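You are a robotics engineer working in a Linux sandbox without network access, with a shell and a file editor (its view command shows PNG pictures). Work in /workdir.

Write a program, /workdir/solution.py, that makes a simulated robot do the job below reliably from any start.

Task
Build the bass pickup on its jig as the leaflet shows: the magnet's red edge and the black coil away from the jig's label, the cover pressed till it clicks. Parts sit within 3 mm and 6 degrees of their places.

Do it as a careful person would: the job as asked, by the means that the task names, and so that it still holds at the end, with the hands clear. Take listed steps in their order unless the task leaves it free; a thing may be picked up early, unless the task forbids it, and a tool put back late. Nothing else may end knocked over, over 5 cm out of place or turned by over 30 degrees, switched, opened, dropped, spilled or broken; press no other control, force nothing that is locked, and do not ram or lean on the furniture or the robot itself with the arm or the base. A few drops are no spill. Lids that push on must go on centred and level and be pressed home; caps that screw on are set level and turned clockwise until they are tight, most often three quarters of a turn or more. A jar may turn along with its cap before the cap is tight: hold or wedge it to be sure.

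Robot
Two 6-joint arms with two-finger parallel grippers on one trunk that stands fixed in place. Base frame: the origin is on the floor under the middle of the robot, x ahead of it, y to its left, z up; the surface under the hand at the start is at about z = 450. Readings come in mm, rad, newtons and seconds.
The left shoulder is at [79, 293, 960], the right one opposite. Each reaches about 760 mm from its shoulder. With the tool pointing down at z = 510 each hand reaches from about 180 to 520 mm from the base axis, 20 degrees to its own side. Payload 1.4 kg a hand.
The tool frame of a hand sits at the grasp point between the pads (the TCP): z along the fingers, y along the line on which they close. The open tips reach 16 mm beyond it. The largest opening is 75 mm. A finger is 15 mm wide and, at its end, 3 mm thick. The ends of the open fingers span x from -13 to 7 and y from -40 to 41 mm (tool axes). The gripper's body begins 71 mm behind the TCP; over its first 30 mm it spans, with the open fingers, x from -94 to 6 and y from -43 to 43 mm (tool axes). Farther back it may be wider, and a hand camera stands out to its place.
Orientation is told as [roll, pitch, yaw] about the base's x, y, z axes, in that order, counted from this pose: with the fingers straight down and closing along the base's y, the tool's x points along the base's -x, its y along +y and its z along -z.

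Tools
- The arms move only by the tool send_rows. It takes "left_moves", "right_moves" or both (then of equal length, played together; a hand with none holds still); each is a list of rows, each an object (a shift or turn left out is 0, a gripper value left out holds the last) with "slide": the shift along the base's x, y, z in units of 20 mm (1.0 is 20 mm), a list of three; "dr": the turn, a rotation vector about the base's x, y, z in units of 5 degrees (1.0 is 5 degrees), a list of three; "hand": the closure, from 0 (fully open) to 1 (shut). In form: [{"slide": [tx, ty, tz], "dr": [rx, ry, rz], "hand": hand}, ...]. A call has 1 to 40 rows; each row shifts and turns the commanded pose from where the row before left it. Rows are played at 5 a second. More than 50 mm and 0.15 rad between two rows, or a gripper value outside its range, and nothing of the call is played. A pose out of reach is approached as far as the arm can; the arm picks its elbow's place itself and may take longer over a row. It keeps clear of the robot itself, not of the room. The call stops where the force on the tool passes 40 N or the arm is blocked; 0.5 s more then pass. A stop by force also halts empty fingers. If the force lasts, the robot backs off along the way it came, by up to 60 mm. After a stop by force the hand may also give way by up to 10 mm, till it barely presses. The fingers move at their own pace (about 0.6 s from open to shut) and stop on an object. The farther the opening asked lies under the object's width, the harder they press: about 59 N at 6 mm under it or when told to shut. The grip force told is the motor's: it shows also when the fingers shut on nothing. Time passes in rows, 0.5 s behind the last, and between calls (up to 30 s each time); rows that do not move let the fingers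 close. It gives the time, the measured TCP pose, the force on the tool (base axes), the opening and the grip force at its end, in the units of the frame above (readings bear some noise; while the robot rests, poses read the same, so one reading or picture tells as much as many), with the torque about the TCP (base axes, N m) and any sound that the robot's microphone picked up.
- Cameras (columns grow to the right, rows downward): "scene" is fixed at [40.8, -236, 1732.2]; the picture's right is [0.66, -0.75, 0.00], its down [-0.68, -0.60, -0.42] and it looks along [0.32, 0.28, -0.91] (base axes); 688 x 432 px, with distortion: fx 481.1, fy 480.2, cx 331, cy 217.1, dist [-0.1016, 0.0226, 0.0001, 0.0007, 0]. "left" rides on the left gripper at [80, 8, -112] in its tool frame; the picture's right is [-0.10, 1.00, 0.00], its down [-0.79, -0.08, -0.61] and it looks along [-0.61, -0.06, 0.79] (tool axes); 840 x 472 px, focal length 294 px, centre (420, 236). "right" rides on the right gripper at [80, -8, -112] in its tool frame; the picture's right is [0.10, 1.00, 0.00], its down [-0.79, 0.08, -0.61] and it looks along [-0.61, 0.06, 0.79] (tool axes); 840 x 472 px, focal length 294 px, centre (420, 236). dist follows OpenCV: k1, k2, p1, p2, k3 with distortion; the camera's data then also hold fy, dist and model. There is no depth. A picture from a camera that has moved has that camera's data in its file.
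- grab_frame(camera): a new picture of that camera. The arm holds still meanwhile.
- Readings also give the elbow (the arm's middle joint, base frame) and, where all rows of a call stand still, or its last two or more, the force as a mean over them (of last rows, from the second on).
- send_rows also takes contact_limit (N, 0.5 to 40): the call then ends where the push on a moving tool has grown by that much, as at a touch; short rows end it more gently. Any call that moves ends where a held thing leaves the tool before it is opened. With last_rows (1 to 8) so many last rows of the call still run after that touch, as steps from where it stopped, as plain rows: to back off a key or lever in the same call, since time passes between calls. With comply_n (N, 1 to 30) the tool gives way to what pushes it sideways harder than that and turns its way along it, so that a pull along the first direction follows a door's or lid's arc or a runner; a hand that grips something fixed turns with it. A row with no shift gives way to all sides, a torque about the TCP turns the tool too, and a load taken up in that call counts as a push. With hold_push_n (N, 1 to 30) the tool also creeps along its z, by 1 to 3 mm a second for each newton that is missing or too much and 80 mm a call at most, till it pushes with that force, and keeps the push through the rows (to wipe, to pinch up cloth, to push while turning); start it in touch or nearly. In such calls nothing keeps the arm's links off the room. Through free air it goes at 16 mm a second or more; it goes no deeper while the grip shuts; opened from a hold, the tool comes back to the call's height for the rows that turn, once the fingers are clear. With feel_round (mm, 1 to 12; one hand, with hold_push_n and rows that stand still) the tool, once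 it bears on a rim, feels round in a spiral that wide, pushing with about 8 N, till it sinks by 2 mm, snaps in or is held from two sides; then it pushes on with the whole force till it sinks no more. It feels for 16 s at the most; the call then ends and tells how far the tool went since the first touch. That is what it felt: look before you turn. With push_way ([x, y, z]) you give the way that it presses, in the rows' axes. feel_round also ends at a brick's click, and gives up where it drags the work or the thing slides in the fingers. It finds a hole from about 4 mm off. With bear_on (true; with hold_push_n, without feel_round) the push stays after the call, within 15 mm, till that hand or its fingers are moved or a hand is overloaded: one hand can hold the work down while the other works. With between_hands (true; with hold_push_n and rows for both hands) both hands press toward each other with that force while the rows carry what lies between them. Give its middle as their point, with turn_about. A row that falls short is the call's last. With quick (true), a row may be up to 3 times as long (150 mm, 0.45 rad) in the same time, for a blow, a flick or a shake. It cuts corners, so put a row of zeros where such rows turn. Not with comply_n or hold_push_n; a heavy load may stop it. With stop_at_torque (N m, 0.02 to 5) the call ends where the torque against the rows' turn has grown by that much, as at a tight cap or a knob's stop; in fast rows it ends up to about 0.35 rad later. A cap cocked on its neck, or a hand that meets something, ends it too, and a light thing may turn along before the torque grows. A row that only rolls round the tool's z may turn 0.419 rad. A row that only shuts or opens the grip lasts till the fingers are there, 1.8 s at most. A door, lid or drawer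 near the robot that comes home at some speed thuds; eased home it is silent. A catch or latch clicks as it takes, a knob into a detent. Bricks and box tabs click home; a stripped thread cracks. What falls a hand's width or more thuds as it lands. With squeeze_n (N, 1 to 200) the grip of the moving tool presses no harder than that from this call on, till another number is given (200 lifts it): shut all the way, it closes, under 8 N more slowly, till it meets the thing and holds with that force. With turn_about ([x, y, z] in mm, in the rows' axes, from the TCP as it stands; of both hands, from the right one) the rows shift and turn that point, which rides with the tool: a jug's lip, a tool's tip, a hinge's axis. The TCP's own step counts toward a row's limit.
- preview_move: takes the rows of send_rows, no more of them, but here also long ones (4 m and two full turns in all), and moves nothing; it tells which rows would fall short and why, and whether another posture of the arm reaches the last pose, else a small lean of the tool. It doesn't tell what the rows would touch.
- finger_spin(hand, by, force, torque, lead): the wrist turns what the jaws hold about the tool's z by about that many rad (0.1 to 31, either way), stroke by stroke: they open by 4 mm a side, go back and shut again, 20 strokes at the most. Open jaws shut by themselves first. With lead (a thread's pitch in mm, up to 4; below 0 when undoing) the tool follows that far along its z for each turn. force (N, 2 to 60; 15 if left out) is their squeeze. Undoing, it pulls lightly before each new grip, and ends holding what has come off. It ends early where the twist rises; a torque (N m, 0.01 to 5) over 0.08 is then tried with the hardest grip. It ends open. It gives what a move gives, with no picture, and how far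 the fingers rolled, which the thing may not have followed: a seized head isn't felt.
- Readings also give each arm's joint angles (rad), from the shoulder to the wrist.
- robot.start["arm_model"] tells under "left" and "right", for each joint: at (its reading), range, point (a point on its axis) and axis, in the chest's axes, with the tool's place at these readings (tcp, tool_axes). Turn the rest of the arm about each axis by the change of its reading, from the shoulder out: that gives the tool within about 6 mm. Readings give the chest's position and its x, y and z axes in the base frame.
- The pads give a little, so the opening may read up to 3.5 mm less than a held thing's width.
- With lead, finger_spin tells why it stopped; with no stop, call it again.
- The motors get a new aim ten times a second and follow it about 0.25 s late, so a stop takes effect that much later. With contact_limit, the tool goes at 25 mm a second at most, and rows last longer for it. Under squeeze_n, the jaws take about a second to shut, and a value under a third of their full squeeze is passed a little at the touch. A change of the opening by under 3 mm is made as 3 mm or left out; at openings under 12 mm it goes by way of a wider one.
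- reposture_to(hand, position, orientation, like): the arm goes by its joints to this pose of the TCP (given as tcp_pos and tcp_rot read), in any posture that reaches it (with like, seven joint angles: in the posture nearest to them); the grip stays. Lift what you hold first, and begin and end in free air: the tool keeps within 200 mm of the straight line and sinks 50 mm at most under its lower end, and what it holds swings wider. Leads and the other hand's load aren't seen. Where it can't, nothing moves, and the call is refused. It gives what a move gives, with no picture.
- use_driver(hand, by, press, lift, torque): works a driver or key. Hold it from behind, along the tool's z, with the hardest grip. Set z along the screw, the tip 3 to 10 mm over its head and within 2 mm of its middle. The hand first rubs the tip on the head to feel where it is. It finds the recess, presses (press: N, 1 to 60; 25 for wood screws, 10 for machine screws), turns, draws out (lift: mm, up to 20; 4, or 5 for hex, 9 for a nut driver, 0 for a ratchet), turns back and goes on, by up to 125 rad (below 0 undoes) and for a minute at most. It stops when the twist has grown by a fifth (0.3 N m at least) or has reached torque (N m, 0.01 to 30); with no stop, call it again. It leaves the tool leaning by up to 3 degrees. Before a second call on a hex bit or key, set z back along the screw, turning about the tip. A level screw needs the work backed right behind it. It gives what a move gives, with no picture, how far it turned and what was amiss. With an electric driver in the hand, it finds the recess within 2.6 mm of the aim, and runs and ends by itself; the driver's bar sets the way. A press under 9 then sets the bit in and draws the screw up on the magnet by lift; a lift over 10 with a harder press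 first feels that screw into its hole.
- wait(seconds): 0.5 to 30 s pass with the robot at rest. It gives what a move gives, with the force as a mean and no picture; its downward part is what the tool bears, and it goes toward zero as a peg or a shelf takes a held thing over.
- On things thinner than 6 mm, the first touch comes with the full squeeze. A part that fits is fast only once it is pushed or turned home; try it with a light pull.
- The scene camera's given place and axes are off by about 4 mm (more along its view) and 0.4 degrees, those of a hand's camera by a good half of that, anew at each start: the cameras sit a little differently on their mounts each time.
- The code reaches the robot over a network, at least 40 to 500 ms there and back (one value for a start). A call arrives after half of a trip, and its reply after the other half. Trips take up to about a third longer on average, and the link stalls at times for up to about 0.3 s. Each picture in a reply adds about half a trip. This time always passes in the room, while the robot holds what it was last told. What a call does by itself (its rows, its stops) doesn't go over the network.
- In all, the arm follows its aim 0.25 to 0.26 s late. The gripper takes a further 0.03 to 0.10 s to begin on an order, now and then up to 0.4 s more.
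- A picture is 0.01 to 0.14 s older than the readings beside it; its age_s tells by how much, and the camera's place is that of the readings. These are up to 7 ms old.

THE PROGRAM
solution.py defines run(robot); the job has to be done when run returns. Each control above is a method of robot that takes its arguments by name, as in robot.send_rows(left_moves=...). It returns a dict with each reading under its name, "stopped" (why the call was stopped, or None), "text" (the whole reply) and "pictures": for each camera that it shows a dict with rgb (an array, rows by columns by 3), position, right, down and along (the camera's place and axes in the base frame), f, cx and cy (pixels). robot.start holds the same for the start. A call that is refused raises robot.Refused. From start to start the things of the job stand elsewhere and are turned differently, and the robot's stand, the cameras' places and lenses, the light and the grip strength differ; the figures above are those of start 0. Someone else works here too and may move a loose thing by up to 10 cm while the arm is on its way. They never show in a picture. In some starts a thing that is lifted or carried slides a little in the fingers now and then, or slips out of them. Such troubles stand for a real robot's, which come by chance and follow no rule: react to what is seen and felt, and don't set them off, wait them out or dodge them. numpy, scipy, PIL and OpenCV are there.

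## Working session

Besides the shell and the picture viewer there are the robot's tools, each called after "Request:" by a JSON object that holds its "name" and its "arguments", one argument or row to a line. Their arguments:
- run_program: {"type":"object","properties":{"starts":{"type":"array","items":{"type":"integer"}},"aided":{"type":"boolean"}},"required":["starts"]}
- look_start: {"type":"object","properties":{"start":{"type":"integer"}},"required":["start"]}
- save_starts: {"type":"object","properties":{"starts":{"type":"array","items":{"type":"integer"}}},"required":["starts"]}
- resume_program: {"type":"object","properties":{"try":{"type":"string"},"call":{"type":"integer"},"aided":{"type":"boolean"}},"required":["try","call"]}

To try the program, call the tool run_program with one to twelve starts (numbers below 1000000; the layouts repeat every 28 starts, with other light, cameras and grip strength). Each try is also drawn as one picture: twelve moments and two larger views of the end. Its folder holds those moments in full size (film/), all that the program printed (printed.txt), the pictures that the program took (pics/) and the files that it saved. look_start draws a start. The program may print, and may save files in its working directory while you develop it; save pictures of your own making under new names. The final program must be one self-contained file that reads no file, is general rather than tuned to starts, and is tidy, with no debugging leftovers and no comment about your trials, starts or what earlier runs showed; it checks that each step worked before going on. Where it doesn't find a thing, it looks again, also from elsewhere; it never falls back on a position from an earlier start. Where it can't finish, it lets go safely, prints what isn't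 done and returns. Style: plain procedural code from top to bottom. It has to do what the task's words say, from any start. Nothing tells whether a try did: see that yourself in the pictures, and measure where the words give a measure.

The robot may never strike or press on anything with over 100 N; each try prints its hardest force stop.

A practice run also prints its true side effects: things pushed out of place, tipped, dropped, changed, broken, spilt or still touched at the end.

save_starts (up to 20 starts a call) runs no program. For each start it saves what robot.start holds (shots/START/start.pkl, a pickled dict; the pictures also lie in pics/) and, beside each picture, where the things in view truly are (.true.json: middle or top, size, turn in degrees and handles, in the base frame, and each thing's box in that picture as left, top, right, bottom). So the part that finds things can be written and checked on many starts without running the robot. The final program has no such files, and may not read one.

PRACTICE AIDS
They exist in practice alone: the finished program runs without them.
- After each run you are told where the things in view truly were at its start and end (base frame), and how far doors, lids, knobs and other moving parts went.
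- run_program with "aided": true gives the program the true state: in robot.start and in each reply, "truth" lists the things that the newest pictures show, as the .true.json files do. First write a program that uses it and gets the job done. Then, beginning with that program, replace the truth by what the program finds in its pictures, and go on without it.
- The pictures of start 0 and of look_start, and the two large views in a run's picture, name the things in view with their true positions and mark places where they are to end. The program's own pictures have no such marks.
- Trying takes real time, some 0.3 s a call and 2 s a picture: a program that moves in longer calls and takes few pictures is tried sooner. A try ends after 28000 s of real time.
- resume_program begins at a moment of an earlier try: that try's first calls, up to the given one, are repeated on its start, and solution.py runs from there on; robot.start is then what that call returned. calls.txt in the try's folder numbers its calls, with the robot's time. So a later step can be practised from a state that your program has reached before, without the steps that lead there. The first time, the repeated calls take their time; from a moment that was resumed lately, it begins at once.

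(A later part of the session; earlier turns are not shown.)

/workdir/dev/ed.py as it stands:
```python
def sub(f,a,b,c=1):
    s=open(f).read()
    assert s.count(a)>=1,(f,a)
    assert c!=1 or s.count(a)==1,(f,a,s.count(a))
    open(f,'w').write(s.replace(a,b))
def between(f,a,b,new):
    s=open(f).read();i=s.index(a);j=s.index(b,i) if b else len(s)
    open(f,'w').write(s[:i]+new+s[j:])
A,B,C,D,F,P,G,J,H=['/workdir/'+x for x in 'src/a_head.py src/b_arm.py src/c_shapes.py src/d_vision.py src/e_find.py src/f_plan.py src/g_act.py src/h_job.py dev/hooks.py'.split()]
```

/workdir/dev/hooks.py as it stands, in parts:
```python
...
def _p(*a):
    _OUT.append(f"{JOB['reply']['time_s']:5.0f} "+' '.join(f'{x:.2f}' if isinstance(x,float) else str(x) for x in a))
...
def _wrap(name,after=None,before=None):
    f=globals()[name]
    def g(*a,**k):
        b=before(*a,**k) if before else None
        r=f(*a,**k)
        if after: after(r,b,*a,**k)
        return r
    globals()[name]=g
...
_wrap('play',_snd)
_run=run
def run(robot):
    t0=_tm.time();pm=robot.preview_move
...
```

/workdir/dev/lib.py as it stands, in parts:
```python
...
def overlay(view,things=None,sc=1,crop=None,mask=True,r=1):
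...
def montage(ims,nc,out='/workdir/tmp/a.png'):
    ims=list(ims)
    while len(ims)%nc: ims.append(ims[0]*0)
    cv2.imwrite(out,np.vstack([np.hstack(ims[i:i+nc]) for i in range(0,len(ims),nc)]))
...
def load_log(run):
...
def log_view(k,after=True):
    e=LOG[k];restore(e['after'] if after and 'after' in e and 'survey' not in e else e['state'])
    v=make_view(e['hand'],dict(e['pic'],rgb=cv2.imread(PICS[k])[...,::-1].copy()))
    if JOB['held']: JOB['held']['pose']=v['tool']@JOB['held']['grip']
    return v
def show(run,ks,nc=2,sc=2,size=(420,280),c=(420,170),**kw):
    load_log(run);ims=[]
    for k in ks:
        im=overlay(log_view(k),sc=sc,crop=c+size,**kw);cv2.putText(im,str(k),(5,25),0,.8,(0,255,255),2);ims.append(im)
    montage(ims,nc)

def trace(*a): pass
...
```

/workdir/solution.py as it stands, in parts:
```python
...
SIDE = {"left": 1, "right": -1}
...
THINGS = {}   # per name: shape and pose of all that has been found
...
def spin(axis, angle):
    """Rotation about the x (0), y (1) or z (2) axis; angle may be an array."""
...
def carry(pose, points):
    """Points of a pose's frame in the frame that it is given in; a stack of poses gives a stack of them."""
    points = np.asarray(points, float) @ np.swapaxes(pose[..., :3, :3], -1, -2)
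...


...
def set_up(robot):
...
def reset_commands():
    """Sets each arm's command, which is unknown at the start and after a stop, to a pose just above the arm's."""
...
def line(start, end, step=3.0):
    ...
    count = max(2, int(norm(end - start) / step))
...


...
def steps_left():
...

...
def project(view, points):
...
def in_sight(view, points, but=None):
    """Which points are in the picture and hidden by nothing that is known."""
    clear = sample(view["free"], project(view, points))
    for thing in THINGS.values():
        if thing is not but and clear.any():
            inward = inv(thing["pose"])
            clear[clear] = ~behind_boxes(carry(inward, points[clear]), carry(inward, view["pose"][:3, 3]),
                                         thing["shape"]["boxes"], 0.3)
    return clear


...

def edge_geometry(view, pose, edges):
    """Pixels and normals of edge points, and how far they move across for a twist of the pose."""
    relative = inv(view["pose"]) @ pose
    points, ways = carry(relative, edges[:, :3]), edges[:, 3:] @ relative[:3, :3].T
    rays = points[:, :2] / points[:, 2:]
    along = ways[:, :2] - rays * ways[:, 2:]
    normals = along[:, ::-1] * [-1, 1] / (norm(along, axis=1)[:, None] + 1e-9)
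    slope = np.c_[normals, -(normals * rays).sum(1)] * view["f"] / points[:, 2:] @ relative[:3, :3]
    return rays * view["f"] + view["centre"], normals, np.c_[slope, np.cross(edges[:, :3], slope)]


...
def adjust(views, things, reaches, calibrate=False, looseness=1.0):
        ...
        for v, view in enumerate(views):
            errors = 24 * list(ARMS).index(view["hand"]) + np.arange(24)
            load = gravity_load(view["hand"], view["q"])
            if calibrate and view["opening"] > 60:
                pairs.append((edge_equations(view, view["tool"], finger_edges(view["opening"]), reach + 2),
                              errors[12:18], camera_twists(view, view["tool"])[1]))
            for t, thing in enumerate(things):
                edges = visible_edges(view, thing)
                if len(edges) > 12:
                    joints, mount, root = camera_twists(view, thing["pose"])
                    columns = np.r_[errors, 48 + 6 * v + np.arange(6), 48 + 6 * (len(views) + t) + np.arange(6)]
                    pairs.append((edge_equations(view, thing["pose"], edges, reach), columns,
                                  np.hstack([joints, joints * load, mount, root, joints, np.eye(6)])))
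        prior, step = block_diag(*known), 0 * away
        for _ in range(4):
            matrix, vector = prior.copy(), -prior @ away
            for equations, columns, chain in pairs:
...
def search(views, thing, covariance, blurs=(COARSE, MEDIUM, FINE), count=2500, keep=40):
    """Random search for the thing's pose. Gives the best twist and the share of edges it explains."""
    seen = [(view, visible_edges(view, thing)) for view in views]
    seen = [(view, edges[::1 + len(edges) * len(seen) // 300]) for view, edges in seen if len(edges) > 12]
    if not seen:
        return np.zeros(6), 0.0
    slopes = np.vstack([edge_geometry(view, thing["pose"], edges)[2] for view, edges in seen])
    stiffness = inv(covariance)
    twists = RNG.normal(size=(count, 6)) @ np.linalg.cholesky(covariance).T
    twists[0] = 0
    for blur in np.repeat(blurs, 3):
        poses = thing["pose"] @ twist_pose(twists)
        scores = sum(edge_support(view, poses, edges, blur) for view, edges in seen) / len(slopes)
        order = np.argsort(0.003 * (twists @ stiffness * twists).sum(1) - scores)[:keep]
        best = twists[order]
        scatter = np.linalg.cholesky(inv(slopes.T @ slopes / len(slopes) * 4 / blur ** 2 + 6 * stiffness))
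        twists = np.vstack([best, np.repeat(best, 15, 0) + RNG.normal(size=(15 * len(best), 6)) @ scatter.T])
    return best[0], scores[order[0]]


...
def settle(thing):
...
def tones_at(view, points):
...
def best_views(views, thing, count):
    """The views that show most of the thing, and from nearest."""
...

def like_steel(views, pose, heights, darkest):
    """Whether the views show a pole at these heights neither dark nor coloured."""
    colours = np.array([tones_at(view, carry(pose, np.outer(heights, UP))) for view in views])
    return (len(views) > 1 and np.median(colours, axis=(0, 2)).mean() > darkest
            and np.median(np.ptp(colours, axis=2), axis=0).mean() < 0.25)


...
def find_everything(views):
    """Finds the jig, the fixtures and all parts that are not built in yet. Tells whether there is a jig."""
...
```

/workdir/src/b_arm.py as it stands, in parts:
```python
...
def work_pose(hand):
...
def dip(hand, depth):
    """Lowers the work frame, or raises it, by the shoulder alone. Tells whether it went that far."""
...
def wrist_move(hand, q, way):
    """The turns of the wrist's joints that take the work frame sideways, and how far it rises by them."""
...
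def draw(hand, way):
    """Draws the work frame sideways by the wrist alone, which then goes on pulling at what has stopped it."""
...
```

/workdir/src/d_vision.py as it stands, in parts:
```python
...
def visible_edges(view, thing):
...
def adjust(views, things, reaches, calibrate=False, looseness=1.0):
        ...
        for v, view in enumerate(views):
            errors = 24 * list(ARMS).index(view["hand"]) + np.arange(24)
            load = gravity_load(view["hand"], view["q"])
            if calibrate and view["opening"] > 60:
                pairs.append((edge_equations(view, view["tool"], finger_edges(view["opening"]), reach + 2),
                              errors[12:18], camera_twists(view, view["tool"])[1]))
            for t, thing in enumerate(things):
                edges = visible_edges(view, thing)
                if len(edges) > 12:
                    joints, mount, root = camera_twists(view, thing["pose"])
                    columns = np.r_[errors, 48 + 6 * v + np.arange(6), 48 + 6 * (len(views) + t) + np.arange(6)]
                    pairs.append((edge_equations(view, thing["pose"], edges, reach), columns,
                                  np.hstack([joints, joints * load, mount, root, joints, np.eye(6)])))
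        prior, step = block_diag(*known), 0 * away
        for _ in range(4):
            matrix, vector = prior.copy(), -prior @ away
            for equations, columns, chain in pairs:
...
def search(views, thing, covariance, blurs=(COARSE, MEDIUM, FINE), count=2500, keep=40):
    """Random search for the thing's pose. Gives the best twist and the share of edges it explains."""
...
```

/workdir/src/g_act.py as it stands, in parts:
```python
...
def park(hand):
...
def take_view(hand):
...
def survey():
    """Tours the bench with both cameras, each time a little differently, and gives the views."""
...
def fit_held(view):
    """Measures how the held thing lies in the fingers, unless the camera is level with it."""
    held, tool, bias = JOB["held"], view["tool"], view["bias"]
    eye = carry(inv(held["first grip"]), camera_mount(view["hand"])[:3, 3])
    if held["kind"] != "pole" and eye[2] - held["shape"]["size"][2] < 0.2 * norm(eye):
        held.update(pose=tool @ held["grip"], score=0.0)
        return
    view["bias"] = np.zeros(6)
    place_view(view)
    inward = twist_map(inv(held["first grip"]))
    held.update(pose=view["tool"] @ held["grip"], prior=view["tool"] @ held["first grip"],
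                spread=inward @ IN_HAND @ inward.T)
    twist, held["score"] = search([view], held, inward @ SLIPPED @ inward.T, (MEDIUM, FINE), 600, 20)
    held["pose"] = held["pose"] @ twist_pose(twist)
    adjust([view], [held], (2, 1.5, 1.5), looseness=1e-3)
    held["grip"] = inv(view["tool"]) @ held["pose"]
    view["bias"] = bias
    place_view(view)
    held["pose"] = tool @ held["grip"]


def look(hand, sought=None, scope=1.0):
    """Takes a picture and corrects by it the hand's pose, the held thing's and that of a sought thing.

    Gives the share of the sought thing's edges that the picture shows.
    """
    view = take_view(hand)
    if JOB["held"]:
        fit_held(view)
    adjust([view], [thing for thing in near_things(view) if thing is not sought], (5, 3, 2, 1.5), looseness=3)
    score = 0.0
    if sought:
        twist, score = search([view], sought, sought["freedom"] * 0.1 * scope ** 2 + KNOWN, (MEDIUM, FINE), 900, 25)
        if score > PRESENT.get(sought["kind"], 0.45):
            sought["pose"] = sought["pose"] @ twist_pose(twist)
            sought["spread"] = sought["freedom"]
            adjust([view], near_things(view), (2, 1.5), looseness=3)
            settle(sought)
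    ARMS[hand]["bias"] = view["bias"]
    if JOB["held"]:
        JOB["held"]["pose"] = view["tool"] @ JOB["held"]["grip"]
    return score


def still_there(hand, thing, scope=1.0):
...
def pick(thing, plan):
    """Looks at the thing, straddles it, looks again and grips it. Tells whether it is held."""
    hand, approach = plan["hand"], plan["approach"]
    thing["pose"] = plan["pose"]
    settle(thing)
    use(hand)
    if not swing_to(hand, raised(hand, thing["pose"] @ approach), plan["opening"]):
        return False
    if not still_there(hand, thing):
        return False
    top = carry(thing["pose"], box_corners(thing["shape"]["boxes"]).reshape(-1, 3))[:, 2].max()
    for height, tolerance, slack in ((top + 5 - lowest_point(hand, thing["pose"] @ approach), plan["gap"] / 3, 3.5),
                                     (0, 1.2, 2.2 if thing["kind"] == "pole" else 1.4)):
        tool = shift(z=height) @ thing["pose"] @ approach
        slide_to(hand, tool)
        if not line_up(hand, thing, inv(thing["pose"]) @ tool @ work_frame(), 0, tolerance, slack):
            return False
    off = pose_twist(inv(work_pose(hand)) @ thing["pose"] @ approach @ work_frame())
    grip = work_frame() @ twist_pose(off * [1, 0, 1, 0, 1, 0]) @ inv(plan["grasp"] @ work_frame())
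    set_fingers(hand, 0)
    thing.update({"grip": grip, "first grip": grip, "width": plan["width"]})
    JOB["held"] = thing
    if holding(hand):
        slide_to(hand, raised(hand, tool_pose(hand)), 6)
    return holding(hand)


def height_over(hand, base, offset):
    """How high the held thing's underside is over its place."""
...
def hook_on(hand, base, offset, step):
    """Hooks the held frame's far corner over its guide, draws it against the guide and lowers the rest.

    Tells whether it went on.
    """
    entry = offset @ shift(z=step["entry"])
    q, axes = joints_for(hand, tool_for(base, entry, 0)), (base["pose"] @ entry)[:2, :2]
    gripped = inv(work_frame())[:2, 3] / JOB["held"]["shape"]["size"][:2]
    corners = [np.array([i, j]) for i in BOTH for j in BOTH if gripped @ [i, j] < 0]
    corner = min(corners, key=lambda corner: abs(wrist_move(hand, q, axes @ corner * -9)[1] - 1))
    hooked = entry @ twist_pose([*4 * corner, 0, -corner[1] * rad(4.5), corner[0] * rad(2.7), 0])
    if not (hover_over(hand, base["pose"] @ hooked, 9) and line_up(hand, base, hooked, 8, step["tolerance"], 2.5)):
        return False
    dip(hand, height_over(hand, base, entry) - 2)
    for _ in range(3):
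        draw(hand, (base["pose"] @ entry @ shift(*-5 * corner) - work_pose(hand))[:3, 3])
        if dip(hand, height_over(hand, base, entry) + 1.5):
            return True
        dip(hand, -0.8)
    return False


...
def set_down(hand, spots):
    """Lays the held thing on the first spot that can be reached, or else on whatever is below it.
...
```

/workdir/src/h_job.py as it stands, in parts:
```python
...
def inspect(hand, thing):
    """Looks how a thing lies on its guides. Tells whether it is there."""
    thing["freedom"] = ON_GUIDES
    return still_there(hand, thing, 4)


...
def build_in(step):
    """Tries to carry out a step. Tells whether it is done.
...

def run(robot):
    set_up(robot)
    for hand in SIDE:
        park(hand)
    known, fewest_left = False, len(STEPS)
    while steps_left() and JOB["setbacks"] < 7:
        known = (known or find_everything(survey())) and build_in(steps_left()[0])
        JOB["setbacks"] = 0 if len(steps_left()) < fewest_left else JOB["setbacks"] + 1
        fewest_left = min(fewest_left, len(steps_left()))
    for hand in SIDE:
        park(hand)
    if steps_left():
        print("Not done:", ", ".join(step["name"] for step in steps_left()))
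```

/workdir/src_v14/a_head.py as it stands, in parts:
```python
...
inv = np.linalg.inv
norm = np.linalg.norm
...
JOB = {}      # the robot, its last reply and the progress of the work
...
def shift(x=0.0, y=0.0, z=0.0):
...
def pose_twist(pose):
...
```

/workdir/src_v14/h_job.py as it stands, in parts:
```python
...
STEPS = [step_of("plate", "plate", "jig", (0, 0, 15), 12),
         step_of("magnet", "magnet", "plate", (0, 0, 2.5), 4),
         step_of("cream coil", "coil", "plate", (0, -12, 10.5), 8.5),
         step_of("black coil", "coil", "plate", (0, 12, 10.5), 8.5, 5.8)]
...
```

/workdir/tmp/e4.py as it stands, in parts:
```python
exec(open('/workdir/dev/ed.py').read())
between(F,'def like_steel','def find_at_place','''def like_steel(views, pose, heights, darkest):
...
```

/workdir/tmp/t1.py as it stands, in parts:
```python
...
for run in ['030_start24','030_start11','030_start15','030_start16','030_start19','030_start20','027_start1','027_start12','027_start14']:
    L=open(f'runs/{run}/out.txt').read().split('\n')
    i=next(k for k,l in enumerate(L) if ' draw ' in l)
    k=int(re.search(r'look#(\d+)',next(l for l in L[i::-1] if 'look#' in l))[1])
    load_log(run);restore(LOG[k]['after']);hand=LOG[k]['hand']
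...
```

```bash
cd /workdir && awk '/PLAN ring/{f=1} f' runs/031_start5/out.txt | sed 's/  */ /g' | cut -c1-170 | head -75; for r in 8 24 25 28 30 31 22 23; do echo == $r; awk '/PLAN ring/{f=1} f' runs/031_start$r/out.txt | grep " to \|draw\|enter" | sed 's/  */ /g' | cut -c1-150; done
```

```text
 1100 PLAN ring left 6.24 (551,44) yaw91 lean-30 tip [10. 33. 8.] skew 0.00 open 26
 1112 look#197 dtool [-0.1 -0.4 -0.7] score 0.88 moved [ 0.1 -0.4 0.1 -0. 0. 0.2]
 1118 look#198 dtool [ 0. -0.1 0.4] score 0.88 moved [ 0.2 -0.1 -0. -0. -0. -0.1] | 0 miss 0.5 high -0.2 tilt 0.3
 1121 look#199 dtool [-0.1 0.5 0.4] score 0.90 moved [-0. 0. 0. -0. -0. -0.] | 0 miss 1.7 high 2.8 tilt 0.6
 1130 dip True 1.83 [-1.4 0.46 -2.58] [-4.0, 0.2, 0.4]
 1130 look#200 dtool [-0. -0.5 -0.3] score 0.88 moved [ 0. -0. -0. -0. -0. -0.] | 1 miss 1.5 high 0.6 tilt 0.4
 1132 look#201 dtool [-0.2 0. 0.2] score 0.87 moved [-0. -0.1 0. -0. -0. 0.1] | 2 miss 0.4 high 0.2 tilt 0.3
 1139 pick True open 7.20 off [0. 0. 0.2 0. 0.2 0. ]
 1139 look#202 dtool [ 1.1 -0. -0.4] held 0.89 [ 0.2 -0. -0.1 0.1 -0.1 0. ]
 1139 to ('cover', True, '(440,26) yaw89 lean-30')
 1143 look#203 dtool [-0. -0.2 0. ] held 0.90 [ 0.2 -0. -0.1 0.1 -0.1 -0. ]
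 1147 look#204 dtool [ 1.1 0.9 -0.2] held 0.88 [ 0.2 -0. -0.1 0.1 -0.1 -0. ] | 0 miss 1.3 high 0.7 tilt 1.1
 1156 dip True 6.75 [-3.13 0.48 -7.26] [0.8, -0.8, 1.2]
 1158 draw [ 3.9 -5. 24.5 4.2 2.3 -0.1] -> [-0.2 1. 29.8 6.7 4.7 0.3] [1.1, -0.5, -0.3]
 1173 dip False 8.34 [-0.98 -0.54 -6.87] [-0.2, 0.1, -0.8]
 1181 dip True -0.80 [0.99 0.77 1.04] [0.8, -0.1, -1.7]
 1183 draw [ 0.1 1. 24. 7.5 5.4 0.7] -> [-0.6 0.9 25. 7.9 5.7 1. ] [2.0, 0.2, 0.0]
 1195 dip False 3.49 [ 0.17 0.01 -3.16] [1.3, 1.0, 0.0]
 1199 dip True -0.80 [0.33 0.11 0.74] [2.3, 0.2, -0.5]
 1202 draw [-0.4 0.4 22.5 8.5 6.8 1.3] -> [-0.5 0.4 22.7 8.5 6.8 1.2] [2.5, 1.6, -1.4]
 1211 dip False 1.22 [-0.31 -0.52 -0.27] [2.4, 0.2, -1.1]
 1221 dip True -0.80 [0.2 0.36 0.88] [0.7, 1.0, -1.0]
 1221 enter False [-0.7 0.5 23.3 9.2 7.4 1.7] [0.7, 1.0, -1.0]
 1224 look#205 dtool [-1.1 -0.2 -0.1] held 0.90 [ 0.2 -0. -0.4 0.2 -0.1 0.1]
 1228 look#206 dtool [-0.2 -0.6 -0.8] held 0.91 [ 0.2 -0. -0.3 0.3 -0.1 0.1] | 0 miss 1.9 high -4.9 tilt 0.2
 1240 dip True -3.88 [ 1.35 -1.29 4.95] [-0.1, 0.4, -0.1]
 1240 look#207 dtool [-0.6 -0.5 0.1] held 0.90 [ 0.2 -0. -0.2 0.2 -0.2 0.1] | 1 miss 1.7 high -0.4 tilt 0.8
 1242 look#208 dtool [-0.3 -0.1 -0.1] held 0.89 [ 0.2 -0. -0.2 0.2 -0.2 0.1] | 2 miss 0.3 high 0.6 tilt 0.8
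 1252 dip True 6.56 [-2.38 1.57 -6.56] [2.3, 0.0, -0.1]
 1254 draw [ 4.8 -4.5 25. 4.6 2.8 0.1] -> [ 0.3 0.2 29.9 6.8 5.1 0.5] [0.7, -0.5, -1.2]
 1269 dip False 8.35 [ 0.22 1.16 -5.65] [-0.5, -0.4, -1.0]
 1275 dip True -0.80 [ 0.76 -0.35 1.33] [2.8, 0.0, -1.9]
 1278 draw [ 1.1 -0.8 25.5 7.9 6.2 1.2] -> [ 1.2 -0.4 25.5 8.1 6.2 1.4] [1.2, 1.3, -1.9]
 1290 dip False 3.96 [ 0.71 0.34 -2.74] [-1.0, 0.0, -0.8]
 1298 dip True -0.80 [0.49 0.28 1.05] [2.7, 1.1, -0.6]
 1301 draw [ 1.8 -1.5 23.8 9.3 7.4 2.2] -> [ 1.6 -2. 24. 9.5 7.6 2.5] [5.4, 1.2, -0.8]
 1312 dip False 2.52 [-0.22 0.28 -0.25] [1.1, 2.1, 0.0]
 1318 dip True -0.80 [ 0.43 -0.48 0.81] [2.4, 1.6, -0.5]
 1318 enter False [ 1.5 -2.2 24.6 10.2 8.3 3. ] [2.4, 1.6, -0.5]
 1321 look#209 dtool [0.4 1.5 1.7] held 0.90 [ 0.2 -0. -0.4 0.3 -0.2 0.2]
 1325 look#210 dtool [ 0.4 -0.6 -1.2] held 0.90 [ 0.2 -0. -0.4 0.3 -0.3 0.1] | 0 miss 2.6 high -3.7 tilt 0.3
 1336 dip True -2.72 [ 1.06 -0.81 3.81] [0.9, -0.1, 0.7]
 1336 look#211 dtool [-0.6 -0.5 -0.1] held 0.90 [ 0.2 -0. -0.3 0.3 -0.3 0.1] | 1 miss 3.1 high -0.2 tilt 0.8
 1338 look#212 dtool [ 0.1 0.2 -0. ] held 0.90 [ 0.2 -0. -0.3 0.3 -0.3 0.1] | 2 miss 1.5 high 1.1 tilt 0.9
 1348 dip True 7.13 [-2.64 0.37 -7.25] [-0.8, -0.1, -0.6]
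 1350 draw [ 4.1 -5. 24.9 4.6 3. 0.3] -> [ 0. 0.9 29.6 7. 5.3 0.7] [-1.5, 0.2, -1.4]
 1364 dip False 8.10 [ 0.65 0.52 -7.62] [2.0, -0.1, -0.8]
 1374 dip True -0.80 [ 0.05 -0.26 2.24] [0.5, -0.2, -0.8]
 1376 draw [ 0.3 0.2 24.2 8. 6.1 1. ] -> [ 0.5 -0.2 24.4 8.3 6.2 1.4] [3.6, 0.8, -1.2]
 1387 dip False 2.84 [ 0.38 0.23 -0.71] [4.1, 1.4, -0.6]
 1395 dip True -0.80 [0. 0.59 0.76] [0.4, 0.9, -1.7]
 1397 draw [ 1.4 -0.6 24.4 9. 7.1 1.8] -> [ 1.2 -1. 24.6 9.2 7.2 2.1] [2.1, 0.5, -0.2]
 1409 dip False 3.04 [ 0.58 0.32 -0.9 ] [5.5, 0.7, -0.5]
 1419 dip True -0.80 [-0.03 0.04 0.96] [4.5, 1.8, -0.5]
 1419 enter False [ 1.6 -1.5 24.6 10.1 8.4 2.7] [4.5, 1.8, -0.5]
 1421 look#213 dtool [-0.8 -0.2 0.4] held 0.91 [ 0.2 -0. -0.4 0.3 -0.4 0.2]
 1425 look#214 dtool [ 0.8 0.3 -0.1] held 0.92 [ 0.2 -0. -0.4 0.4 -0.4 0.2] | 0 miss 0.6 high -2.7 tilt 0.4
 1435 dip True -1.73 [1.37 0.73 2.89] [3.1, -0.9, -0.8]
 1435 look#215 dtool [0.5 0.5 0.5] held 0.91 [ 0.2 -0. -0.3 0.3 -0.4 0.1] | 1 miss 1.1 high -0.0 tilt 0.7
 1445 dip True 5.98 [-3.33 -0.2 -7.18] [1.0, -0.4, 0.5]
 1447 draw [ 3.5 -3.2 23.8 4.7 2.8 0.1] -> [-1.3 1.1 29. 6.5 5. 0.3] [-0.2, 0.5, -1.3]
 1461 dip True 7.50 [-0.35 -0.33 -8.25] [-1.5, -0.1, -1.0]
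 1465 look#216 dtool [ 0.8 -1. -1.1] held 0.84 [ 0.2 -0. -0.3 0.2 -0.5 0.2]
 1465 enter True [-2.1 0.1 20.4 0.4 1.2 -0.1] [-0.9, 0.7, 0.1]
 1470 place True
 1470 look#217 dtool [-0.1 1.1 0.9] score 0.88 moved [-0.3 -0.8 2.1 -0.1 0.5 0. ]
 1470 SEATED ring True [-0.3 -0.9 2.1 -0.1 0.5 0.1]
== 8
 1053 to ('cover', True, '(349,-2) yaw90 lean20')
 1081 draw [-3.1 -3.5 24.5 4. -2.3 -0.1] -> [ 0.1 0.5 24.8 5.3 -3.4 -0.2] [0.5, -0.7, -1.0]
 1096 enter True [-0.4 0.3 18. 0.5 -0.3 -0.2] [1.4, 0.5, 1.3]
== 24
 1653 to ('cover', True, '(484,81) yaw91 lean-20')
 1683 draw [ 4.8 -5.2 23.7 4. 1.9 0. ] -> [-0.4 0.5 27.7 5.9 4.1 0.4] [1.3, 1.5, -1.4]
 1710 draw [-0.6 1.2 22.9 6.8 4.9 0.7] -> [-0.5 0.5 23.2 6.7 5. 0.9] [1.4, 1.0, 0.1]
 1726 enter True [ 0.1 -0.1 19.5 0.4 0.6 0.1] [-0.7, -0.1, 0.6]
== 25
 1281 to ('cover', True, '(410,-1) yaw90 lean20')
 1315 draw [-4.2 3.5 24.2 -4.8 -2.6 0. ] -> [-0.2 -0.8 25.1 -5.6 -3.5 -0. ] [-0.2, -1.4, -0.5]
 1327 enter True [-0.3 -0.1 17.5 -0.2 0.1 0.2] [-1.6, -1.5, 0.2]
== 28
 1090 to ('cover', True, '(388,-41) yaw92 lean25')
 1117 draw [-3.7 -4.2 24.2 4.5 -2.6 -0.2] -> [-0.6 1.1 24.7 5.9 -3.7 -0. ] [0.7, -1.3, -0.8]
 1129 enter True [ 0.2 0.1 17.9 0.3 0.2 0. ] [2.0, -0.1, 1.5]
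== 30
 1344 to ('cover', True, '(433,21) yaw91 lean45')
 1386 draw [-5. -5.5 24. 4.2 -2.9 -0.1] -> [-1.1 -0.4 26.2 6.6 -4.2 -0.9] [-0.3, -2.1, -0.9]
 1403 enter True [-0.3 -0.1 19. 0.8 -0.5 -0.1] [0.6, -0.1, 1.0]
== 31
 1316 to ('cover', True, '(382,79) yaw-90 lean5')
 1352 draw [-6.1 -2.7 24.8 4.9 -2.2 -0.2] -> [ 1.5 2.7 25.6 6. -3.8 -0.1] [0.9, -0.3, 0.0]
 1368 enter True [ 1.5 0.8 19.6 0.4 0.1 0.5] [-0.8, 0.6, 1.4]
== 22
 1671 to ('cover', True, '(506,-108) yaw-91 lean-24')
 1714 draw [-2.5 3.5 24.4 -4.9 -2.1 0.2] -> [ 0.8 -0.4 26.8 -5.7 -3.4 0. ] [-0.1, -0.2, 1.2]
 1730 enter True [ 0.5 -1. 20.9 -0.1 -0.6 -0. ] [-2.8, -0.1, 0.3]
== 23
 1137 to ('cover', True, '(442,-27) yaw90 lean30')
 1163 draw [-4. -3.7 23.8 4.1 -2.2 -0.1] -> [-0.2 1.3 25.1 5.7 -3.3 -0.5] [-1.9, -1.6, -0.9]
 1179 enter True [-0.1 0.3 20.1 0.6 -0.1 -0.3] [1.9, -0.7, 2.2]
```

```bash
cd /workdir && python - <<'E'
exec(open('/workdir/dev/ed.py').read())
sub(G,'''    dip(hand, height_over(hand, base, entry) - 2)
    for _ in range(3):
        draw(hand, (base["pose"] @ entry @ shift(*-5 * corner) - work_pose(hand))[:3, 3])
''','''    beyond = base["pose"] @ entry @ shift(*-5 * corner)
    strokes = 1 + int(max(wrist_move(hand, q, axes @ corner * -9)[1], 0) / 3)
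    for stroke in range(strokes, 1, -1):
        dip(hand, height_over(hand, base, entry) - 2)
        draw(hand, (beyond - work_pose(hand))[:3, 3] / stroke)
    dip(hand, height_over(hand, base, entry) - 2)
    for _ in range(3):
        draw(hand, (beyond - work_pose(hand))[:3, 3])
''')
E
grep -n "held 0.00" runs/031_start22/out.txt | head -3; grep -n "PLAN pole" runs/031_start22/out.txt | cut -c1-120; cat > tmp/t8.py <<'E'
exec(open('/workdir/dev/lib.py').read())
show('031_start22',[126,160,164,105],nc=2,sc=2.5,size=(240,170),c=(420,215),r=.6)
E
python tmp/t8.py
```

```text
100:  640   look#86 dtool [-0.   0.3  0.2] held 0.00 [ 0. -0.  0. -0. -0. -0.]
102:  648   look#87 dtool [0.2 0.2 0.8] held 0.00 [ 0. -0. -0. -0. -0.  0.]
103:  652   look#88 dtool [-0.  -0.2 -0.2] held 0.00 [-0.  0. -0.  0.  0. -0.] | 0 miss 1.3 high 2.5 tilt 0.9
81:  536 PLAN pole 1  left 8.01 (652,93) yaw-15 lean45 tip [ 0.  0. 14.] skew 0.00 open 28
91:  592 PLAN pole 1  right 2.59 (314,200) yaw180 lean-20 tip [ 0.  0. 15.] skew 0.00 open 28
114:  699 PLAN pole 2  left 5.16 (603,77) yaw-15 lean30 tip [ 0.  0. 14.] skew 0.00 open 28
142:  815 PLAN pole 3  left 4.22 (579,170) yaw105 lean-30 tip [ 0.  0. 14.] skew 0.00 open 28
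158:  890 PLAN pole 4  left 6.91 (520,138) yaw-120 lean-5 tip [ 0.  0. 14.] skew 0.00 open 28
167:  944 PLAN pole 4  right 2.56 (314,200) yaw180 lean-20 tip [ 0.  0. 15.] skew 0.00 open 28
188: 1038 PLAN pole 5  right 0.91 (334,-201) yaw-60 lean-5 tip [ 0.  0. 14.] skew 0.00 open 28
203: 1106 PLAN pole 6  right 1.66 (414,117) yaw165 lean-15 tip [ 0.  0. 14.] skew 0.00 open 28
241: 1303 PLAN pole 7  right 4.36 (638,-134) yaw-105 lean-35 tip [ 0.  0. 14.] skew 0.00 open 28
262: 1380 PLAN pole 8  right 0.82 (297,-181) yaw90 lean-5 tip [ 0.  0. 14.] skew 0.00 open 28
```

View /workdir/tmp/a.png

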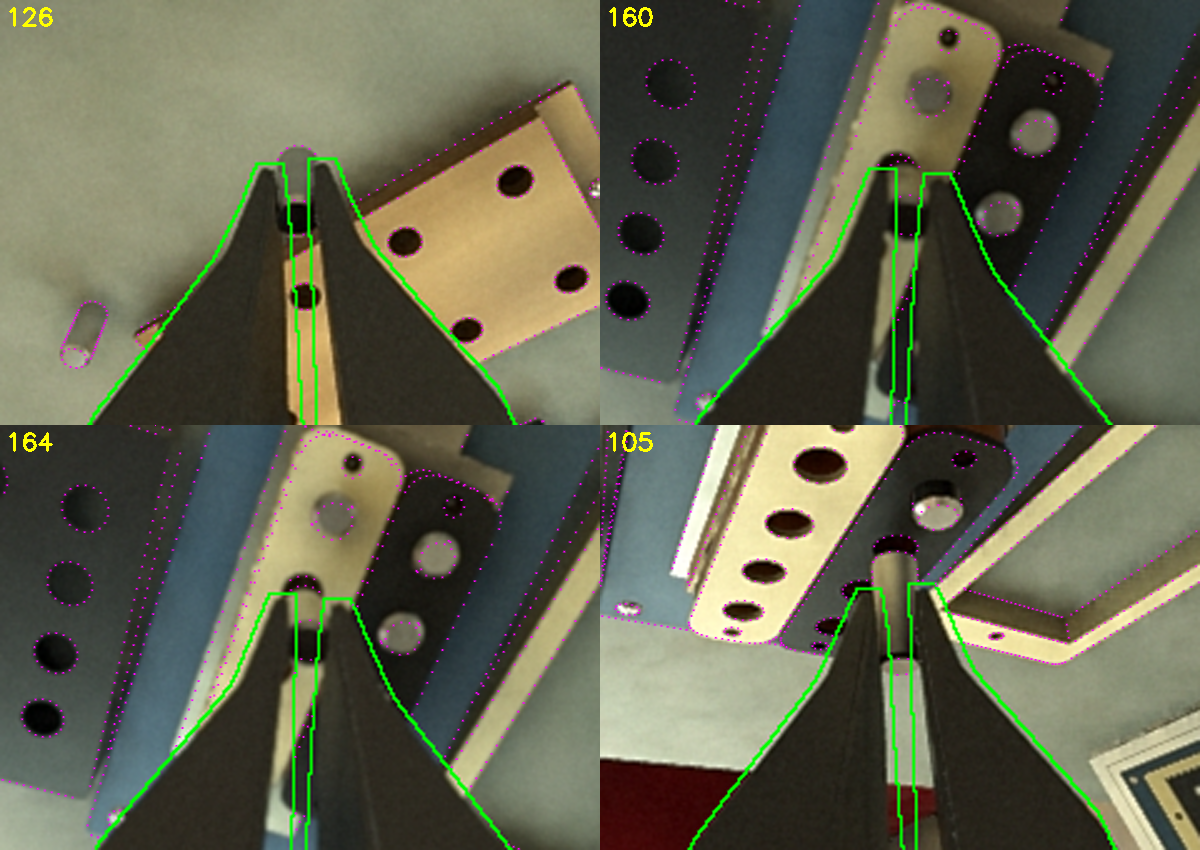

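```bash
cd /workdir && cat > tmp/t9.py <<'E'
exec(open('/workdir/dev/lib.py').read())
exec(open('/workdir/src/d_vision.py').read().replace('len(edges) > 12','len(edges) > 5'))
import re
for run in ['031_start22','031_start5','031_start28']:
    load_log(run)
    for l in open(f'runs/{run}/out.txt'):
        if 'enter' in l: print(l.strip()[:70])
        if 'held 0.00' in l:
            k=int(re.search(r'look#(\d+)',l)[1]);v=log_view(k,False);h=JOB['held']
            if h['kind']!='pole': continue
            n=len(visible_edges(v,h));fit_held(v);t=pose_twist(inv(h['first grip'])@h['grip']);ax=h['grip'][0,:2]
            print(' ',run,k,n,round(h['score'],2),'along x',(t[:2]@ax/norm(ax)).round(2),'z',t[2].round(2),np.degrees(t[3:]).round(1))
E
python tmp/t9.py
```

```text
256   enter True [ 0.1  0.   0.7  0.   0.  -0.1] [-1.9, -2.0, 1.6]
337   enter False [ 1.  -1.4  4.  -0.4 -0.3 -0.2] [0.2, 0.7, 1.2]
378   enter True [-1.2  0.6  2.2  0.  -0.1 -0.1] [3.2, 1.0, 0.6]
449   enter True [-0.   0.5  1.   0.   0.3  0.1] [2.0, 1.5, 1.0]
522   enter True [ 0.5  0.4  4.7 -0.4  0.7  0. ] [-0.6, -1.2, 0.6]
  031_start22 86 11 0.86 along x 0.06 z 0.17 [0.  0.3 0. ]
  031_start22 87 11 0.69 along x 0.03 z 0.12 [-0.   0.2 -0. ]
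  031_start22 88 11 0.84 along x 0.22 z 0.03 [ 0.   0.4 -0. ]
  031_start22 89 11 0.79 along x 0.04 z 0.1 [ 0.   0.2 -0. ]
  031_start22 90 11 0.83 along x 0.03 z 0.13 [ 0.   0.2 -0. ]
  031_start22 91 11 0.74 along x 0.08 z 0.11 [ 0.   0.3 -0. ]
  031_start22 92 11 0.81 along x 0.13 z 0.07 [ 0.   0.3 -0. ]
  031_start22 93 6 0.88 along x -0.16 z 0.12 [ 0.  -0.1 -0. ]
683   enter True [ 1.  -0.3 10.8 -0.1 -0.2  0. ] [-1.1, -1.2, 0.3]
767   enter False [-0.5  1.  19.2 -0.   0.1  0.2] [-2.0, 0.5, 0.2]
  031_start22 112 4 0.0 along x 0.0 z -0.0 [-0.  0. -0.]
809   enter True [-0.4  0.4 14.  -0.1  0.3  0.1] [-0.7, 0.9, 0.0]
883   enter True [-1.2 -1.6 10.  -0.2  0.2  0.4] [1.3, -2.9, 0.1]
  031_start22 126 11 0.81 along x -0.25 z 0.09 [ 0.  -0.4 -0. ]
  031_start22 127 11 0.78 along x -0.26 z 0.05 [-0.  -0.4  0. ]
  031_start22 135 8 0.92 along x 0.44 z -0.16 [ 0.   0.5 -0. ]
  031_start22 136 8 0.63 along x 0.53 z -0.09 [-0.   0.7  0. ]
  031_start22 137 8 0.69 along x -0.1 z 0.1 [-0. -0. -0.]
  031_start22 138 8 0.68 along x -0.09 z 0.1 [ 0. -0. -0.]
  031_start22 139 4 0.0 along x -0.0 z 0.0 [ 0. -0.  0.]
1031   enter True [-0.1  0.2 12.5 -0.2 -0.2 -0. ] [0.9, 0.0, -0.1]
  031_start22 147 5 0.0 along x 0.0 z 0.0 [ 0. -0. -0.]
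1099   enter True [ 0.4 -0.6 11.4  0.1  0.4  0.2] [1.8, 0.7, -0.5]
  031_start22 157 10 0.66 along x 0.04 z -0.04 [-0.  0.  0.]
  031_start22 158 10 0.79 along x -0.1 z -0.0 [-0.  -0.2  0. ]
  031_start22 159 10 0.66 along x 0.1 z 0.01 [ 0.   0.2 -0. ]
  031_start22 160 10 0.81 along x 0.15 z -0.02 [ 0.   0.2 -0. ]
1221   enter False [ 0.6  0.6 20.5  0.2 -0.7  0.3] [-1.2, -0.6, 0.9]
  031_start22 161 10 0.79 along x -0.05 z -0.01 [ 0.  -0.1 -0. ]
  031_start22 162 10 0.57 along x 0.05 z 0.02 [ 0.   0.1 -0. ]
  031_start22 163 10 0.55 along x 0.08 z -0.02 [0.  0.1 0. ]
1252   enter False [ 0.7  0.7 20.3  0.  -0.5  0.1] [0.8, -0.9, 2.2]
  031_start22 164 10 0.78 along x -0.06 z -0.02 [ 0.  -0.1 -0. ]
  031_start22 165 10 0.51 along x -0.09 z 0.03 [ 0.  -0.1  0. ]
  031_start22 166 10 0.71 along x 0.08 z 0.02 [ 0.   0.1 -0. ]
  031_start22 167 10 0.41 along x 0.02 z 0.02 [ 0.  0. -0.]
  031_start22 168 10 0.69 along x 0.02 z 0.0 [ 0.  0. -0.]
  031_start22 169 10 0.77 along x 0.06 z 0.02 [ 0.   0.1 -0. ]
  031_start22 170 5 0.0 along x 0.0 z -0.0 [ 0. -0. -0.]
1296   enter True [-0.8 -0.2 11.1 -0.1 -0.1  0.2] [1.5, -0.8, -0.1]
1374   enter True [ 0.5 -1.  11.7 -0.4 -0.5 -0.3] [0.0, -0.7, -0.4]
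  031_start22 187 12 0.78 along x -0.18 z 0.02 [ 0.  -0.3 -0. ]
  031_start22 188 12 0.67 along x -0.12 z -0.05 [ 0.  -0.2 -0. ]
  031_start22 189 12 0.63 along x -0.15 z -0.01 [ 0.  -0.3 -0. ]
  031_start22 190 12 0.73 along x 0.1 z -0.06 [ 0.   0.1 -0. ]
  031_start22 191 12 0.82 along x 0.06 z -0.05 [ 0.   0.1 -0. ]
  031_start22 192 4 0.0 along x -0.0 z 0.0 [-0. -0. -0.]
1448   enter True [ 0.3 -0.2 11.6  0.   0.2  0.1] [0.6, -0.5, -0.6]
1561   enter True [ 0.1 -0.8  8.6  0.1  0.2  0.2] [1.3, -1.4, 2.7]
1730   enter True [ 0.5 -1.  20.9 -0.1 -0.6 -0. ] [-2.8, -0.1, 0.3]
204   enter True [ 0.3  0.4  0.5  0.2  0.1 -0. ] [5.3, -3.6, 2.6]
275   enter True [-1.3 -0.4  0.4 -0.  -0.1  0.1] [-0.2, 0.6, 0.5]
332   enter True [ 0.3 -0.5  0.6 -0.   0.1  0.1] [1.9, 0.8, 1.4]
449   enter True [ 1.2 -0.3  5.8 -0.1 -0.3  0. ] [-3.9, 1.5, -1.3]
  031_start5 77 10 0.86 along x -0.07 z 0.11 [ 0.  0. -0.]
  031_start5 78 10 0.7 along x -0.0 z 0.02 [-0.  0. -0.]
  031_start5 79 10 0.64 along x -0.17 z 0.15 [ 0.  -0.1 -0. ]
  031_start5 80 10 0.69 along x -0.05 z 0.05 [-0.  0.  0.]
  031_start5 81 10 0.82 along x 0.03 z 0.01 [-0.   0.1  0. ]
  031_start5 82 10 0.81 along x -0.08 z 0.04 [-0.  -0.1  0. ]
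  031_start5 83 10 0.78 along x -0.08 z 0.05 [-0. -0.  0.]
  031_start5 84 4 0.0 along x -0.0 z 0.0 [ 0. -0.  0.]
512   enter True [-0.5 -0.9 12.3 -0.1 -0.3  0. ] [-6.0, -3.2, 0.5]
590   enter False [-1.2  1.3 20.4  0.6 -0.7  0.2] [5.5, 3.2, 1.2]
  031_start5 106 6 0.78 along x -0.02 z 0.01 [ 0. -0. -0.]
610   enter True [ 0.1 -1.  10.6 -0.1  0.  -0. ] [-0.4, -0.2, 0.2]
  031_start5 116 8 0.94 along x -0.37 z 0.07 [-0.  -0.4  0. ]
687   enter True [-1.2 -0.7 12.   0.1  0.2  0.1] [-0.6, 0.4, -0.2]
  031_start5 122 11 0.91 along x 0.13 z 0.17 [ 0.   0.4 -0. ]
  031_start5 123 11 0.71 along x 0.06 z 0.15 [0.  0.3 0. ]
  031_start5 124 11 0.85 along x -0.24 z 0.13 [ 0.  -0.2 -0. ]
  031_start5 125 11 0.59 along x -0.09 z 0.06 [ 0.  -0.1  0. ]
  031_start5 126 11 0.59 along x -0.09 z 0.07 [ 0. -0. -0.]
747   enter False [-1.7  2.3 20.7  0.7  0.1  0.1] [1.6, -2.2, 1.3]
  031_start5 127 11 0.57 along x -0.09 z 0.14 [-0.  0.  0.]
  031_start5 128 11 0.6 along x -0.2 z 0.22 [ 0.  -0.1  0. ]
  031_start5 129 11 0.64 along x -0.14 z 0.11 [ 0.  -0.1 -0. ]
  031_start5 130 11 0.67 along x -0.2 z 0.16 [-0.  -0.1  0. ]
  031_start5 131 11 0.64 along x 0.04 z -0.0 [ 0.   0.1 -0. ]
  031_start5 132 11 0.69 along x 0.0 z 0.16 [-0.   0.2  0. ]
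  031_start5 133 11 0.68 along x -0.11 z 0.14 [-0. -0.  0.]
  031_start5 134 11 0.56 along x 0.0 z 0.17 [-0.   0.2  0. ]
  031_start5 135 4 0.0 along x 0.0 z 0.0 [ 0. -0.  0.]
776   enter True [ 0.1 -1.8  8.8 -0.1 -0.3  0.1] [-4.1, 4.5, -0.2]
  031_start5 148 4 0.0 along x 0.0 z 0.0 [ 0. -0.  0.]
835   enter True [-0.2 -0.6 10.  -0.   0.4 -0.1] [-1.5, 1.5, -0.4]
  031_start5 153 11 0.9 along x 0.08 z 0.06 [-0.   0.2  0. ]
  031_start5 154 11 0.73 along x 0.1 z 0.07 [-0.   0.2  0. ]
  031_start5 155 11 0.82 along x 0.15 z 0.07 [-0.   0.3  0. ]
  031_start5 156 11 0.84 along x 0.17 z 0.07 [-0.   0.3  0. ]
  031_start5 157 4 0.0 along x -0.0 z -0.0 [-0.  0. -0.]
884   enter True [-0.2 -0.6 11.1 -0.1 -0.  -0.2] [-3.1, 2.4, -0.4]
  031_start5 163 11 0.87 along x -0.09 z 0.16 [-0. -0.  0.]
  031_start5 164 11 0.86 along x 0.11 z 0.14 [-0.   0.3  0. ]
  031_start5 165 11 0.77 along x -0.05 z 0.07 [-0. -0.  0.]
  031_start5 166 11 0.84 along x -0.05 z 0.06 [ 0. -0.  0.]
  031_start5 167 11 0.81 along x -0.03 z 0.05 [ 0. -0. -0.]
  031_start5 168 4 0.0 along x 0.0 z -0.0 [-0.  0.  0.]
937   enter True [ 0.4  0.   9.1  0.1 -0.4  0.1] [-0.1, -0.4, -1.7]
  031_start5 178 4 0.0 along x 0.0 z 0.0 [0. 0. 0.]
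990   enter True [-0.1 -0.7 10.  -0.3  0.2 -0. ] [-1.3, 1.4, -1.0]
1042   enter True [ 2.6  2.2  9.   0.4 -0.3  0. ] [-0.5, 0.8, 1.9]
1221   enter False [-0.7  0.5 23.3  9.2  7.4  1.7] [0.7, 1.0, -1.0]
1318   enter False [ 1.5 -2.2 24.6 10.2  8.3  3. ] [2.4, 1.6, -0.5]
1419   enter False [ 1.6 -1.5 24.6 10.1  8.4  2.7] [4.5, 1.8, -0.5]
1465   enter True [-2.1  0.1 20.4  0.4  1.2 -0.1] [-0.9, 0.7, 0.1]
218   enter True [ 0.5 -0.   0.8  0.3 -0.1 -0. ] [2.1, 0.8, 1.3]
274   enter True [-1.2  0.3  0.2  0.1 -0.   0.1] [2.6, 2.1, 0.4]
333   enter True [-0.  -0.2  1.   0.3  0.2  0.2] [-0.1, 0.4, 2.2]
398   enter True [0.2 0.  5.8 0.1 0.4 0.1] [-1.1, -0.1, 0.7]
  031_start28 76 5 0.0 along x 0.0 z -0.0 [-0. -0. -0.]
460   enter True [-0.1  0.1 12.3  0.1  0.4  0.2] [1.4, -0.6, 0.0]
530   enter False [-0.3  1.7 19.1  0.5  0.3 -0.3] [1.3, 0.2, 0.9]
  031_start28 90 5 0.0 along x -0.0 z -0.0 [ 0.  0. -0.]
553   enter True [ 0.5 -0.  10.3  0.1 -0.3  0.1] [2.2, 3.2, 0.6]
  031_start28 96 12 0.82 along x -0.51 z 0.16 [ 0.  -0.7 -0. ]
  031_start28 97 12 0.78 along x -0.39 z 0.22 [ 0.  -0.4 -0. ]
  031_start28 98 12 0.75 along x -0.41 z 0.15 [-0.  -0.5  0. ]
  031_start28 99 12 0.72 along x -0.43 z 0.15 [-0.  -0.5  0. ]
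  031_start28 100 5 0.0 along x -0.0 z 0.0 [ 0. -0. -0.]
615   enter True [ 0.   0.  11.5 -0.1 -0.   0.1] [1.5, -3.0, -0.6]
  031_start28 111 12 0.62 along x -0.38 z 0.18 [ 0.  -0.5 -0. ]
  031_start28 112 6 0.76 along x -0.12 z 0.13 [-0.  -0.1  0. ]
684   enter True [-0.8  0.4 11.2  0.2  0.3 -0. ] [0.1, -1.0, -0.1]
  031_start28 122 5 0.0 along x 0.0 z 0.0 [-0.  0.  0.]
742   enter True [ 0.8  0.  11.2  0.   0.4  0.4] [0.7, -1.4, 0.4]
  031_start28 128 12 0.84 along x -0.06 z 0.01 [-0.  -0.1  0. ]
  031_start28 129 12 0.76 along x -0.18 z 0.24 [ 0.  -0.1 -0. ]
  031_start28 130 12 0.75 along x 0.18 z -0.06 [-0.   0.3  0. ]
  031_start28 131 12 0.81 along x 0.23 z -0.11 [-0.1  0.3  0. ]
  031_start28 132 4 0.0 along x -0.0 z 0.0 [0. 0. 0.]
809   enter True [ 0.3  0.3  9.6  0.1 -0.2  0.1] [-1.3, -1.0, -0.8]
  031_start28 143 5 0.0 along x 0.0 z 0.0 [ 0. -0.  0.]
886   enter True [-0.6  0.8 14.  -0.3 -0.3  0.2] [-2.2, 1.7, -0.5]
  031_start28 152 4 0.0 along x -0.0 z 0.0 [-0.  0.  0.]
945   enter True [-1.2  0.1  8.3  0.1  0.3  0.1] [-0.6, -1.5, -1.3]
1005   enter True [-0.8  0.6  9.   0.4  0.  -0. ] [-1.0, -0.1, 1.9]
1129   enter True [ 0.2  0.1 17.9  0.3  0.2  0. ] [2.0, -0.1, 1.5]
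```

```bash
cd /workdir && cat > tmp/e5.py <<'E'
exec(open('/workdir/dev/ed.py').read())
sub(D,'''def edge_geometry(view, pose, edges):''','''def enough_seen(thing, edges):
    """Whether so many edge points are enough for a fit; the fingers leave only few of a held thing's."""
    return len(edges) > (7 if thing is JOB["held"] else 12)


def edge_geometry(view, pose, edges):''')
sub(D,"                if len(edges) > 12:","                if enough_seen(thing, edges):")
sub(D,"for view, edges in seen if len(edges) > 12]","for view, edges in seen if enough_seen(thing, edges)]")
sub(F,'''def like_steel(''','''def find_red_edge(views, thing):
    """Turns a magnet's frame about if the views show its red edge at -y."""
    if thing["kind"] == "magnet" and views:
        strips = [carry(thing["pose"], line((-30, y, 8), (30, y, 8))[:, :3]) for y in (-4.2, 4.2)]
        near, far = (np.median([tones_at(view, strip) @ [1, -1, 0] for view in views]) for strip in strips)
        if near > far + 0.15:
            thing["pose"] = thing["prior"] = thing["pose"] @ spin(2, np.pi)


def like_steel(''')
sub(F,'''    for thing in THINGS.values():
        settle(thing)
    return True
''','''    for thing in THINGS.values():
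        if thing["loose"]:
            find_red_edge(best_views(views, thing, 4), thing)
        settle(thing)
    return True
''')
sub(J,'''    return still_there(hand, thing, 4)
''','''    there = still_there(hand, thing, 4)
    find_red_edge([JOB["view"]], thing)
    return there
''')
sub(G,'''    view = take_view(hand)
    if JOB["held"]:
        fit_held(view)''','''    view = JOB["view"] = take_view(hand)
    if JOB["held"]:
        fit_held(view)''')
sub(G,'''"first grip": grip, "width": plan["width"]})''','''"first grip": grip, "width": plan["width"], "hand": hand})''')
between(J,'def run(robot):',None,'''def recover():
    """After a move that was refused or could not be worked out, lays down what is held."""
    reset_commands()
    if JOB["held"]:
        set_down(JOB["held"]["hand"], [JOB["held"]["prior"]])


def run(robot):
    set_up(robot)
    for hand in SIDE:
        park(hand)
    known, fewest_left = False, len(STEPS)
    while steps_left() and JOB["setbacks"] < 7:
        try:
            known = (known or find_everything(survey())) and build_in(steps_left()[0])
        except (robot.Refused, ValueError) as error:
            print("Interrupted:", error)
            known = False
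            recover()
        JOB["setbacks"] = 0 if len(steps_left()) < fewest_left else JOB["setbacks"] + 1
        fewest_left = min(fewest_left, len(steps_left()))
    for hand in SIDE:
        park(hand)
    if steps_left():
        print("Not done:", ", ".join(step["name"] for step in steps_left()))
''')
sub(H,"_run=run\n","_wrap('recover',None,lambda:_OUT.append('RECOVER '+_tb.format_exc()))\n_wrap('find_red_edge',lambda r,b,views,thing:thing['kind']=='magnet' and _p('  red flipped' if b is not thing['pose'] else '  red ok',np.array([np.median([tones_at(v,carry(thing['pose'],line((-30,y,8),(30,y,8))[:,:3]))@[1,-1,0] for v in views]) for y in(-4.2,4.2)])),lambda views,thing:thing['pose'])\n_run=run\n")
E
python tmp/e5.py; cat > build.sh <<'E'
cd /workdir
if [ "$1" = final ]; then cat src/*.py | grep -v '^ *trace(' > solution.py; else cat src/*.py dev/hooks.py > solution.py; fi
python -m py_compile solution.py && wc -l solution.py
E
grep -n '"prior"\]\|prior=' src/g_act.py src/h_job.py; cat > tmp/t10.py <<'E'
exec(open('/workdir/dev/lib.py').read())
import re
ims=[]
for run in sorted(glob.glob('runs/031_*'))[:9]:
    run=run[5:];L=open(f'runs/{run}/out.txt').read().split('\n')
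    i=next(k for k,l in enumerate(L) if 'SEATED magnet True' in l)
    k=int(re.search(r'look#(\d+)',next(l for l in L[i::-1] if 'look#' in l))[1])
    load_log(run);v=log_view(k);t=THINGS['magnet']
    print(run,[np.median(tones_at(v,carry(t['pose'],line((-30,y,8),(30,y,8))[:,:3]))@[1,-1,0]).round(2) for y in(-4.2,4.2)])
    c=project(v,t['pose'][:3,3]);im=overlay(v,[],1.3,(int(c[0]),int(c[1]),300,230),mask=False)
    o=np.clip(c-[150,115],0,[840-300,472-230]).astype(int)
    p=(project(v,carry(THINGS['jig']['pose'],[0,-45,8]))-o)*1.3;cv2.putText(im,'L',tuple(p.astype(int).tolist()),0,.9,(0,255,255),2);ims.append(im)
montage(ims,3)
E
python tmp/t10.py
```

```text
src/g_act.py:87:    held.update(pose=view["tool"] @ held["grip"], prior=view["tool"] @ held["first grip"],
src/h_job.py:59:        thing, home = JOB["held"], JOB["held"]["prior"]
src/h_job.py:96:        set_down(JOB["held"]["hand"], [JOB["held"]["prior"]])
031_start22 [np.float64(0.01), np.float64(1.22)]
031_start23 [np.float64(0.02), np.float64(1.14)]
031_start24 [np.float64(-0.05), np.float64(1.21)]
031_start25 [np.float64(0.01), np.float64(1.2)]
031_start28 [np.float64(0.03), np.float64(1.18)]
031_start30 [np.float64(0.04), np.float64(1.21)]
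031_start31 [np.float64(-0.07), np.float64(0.68)]
031_start5 [np.float64(0.04), np.float64(1.21)]
031_start8 [np.float64(0.08), np.float64(1.25)]
```

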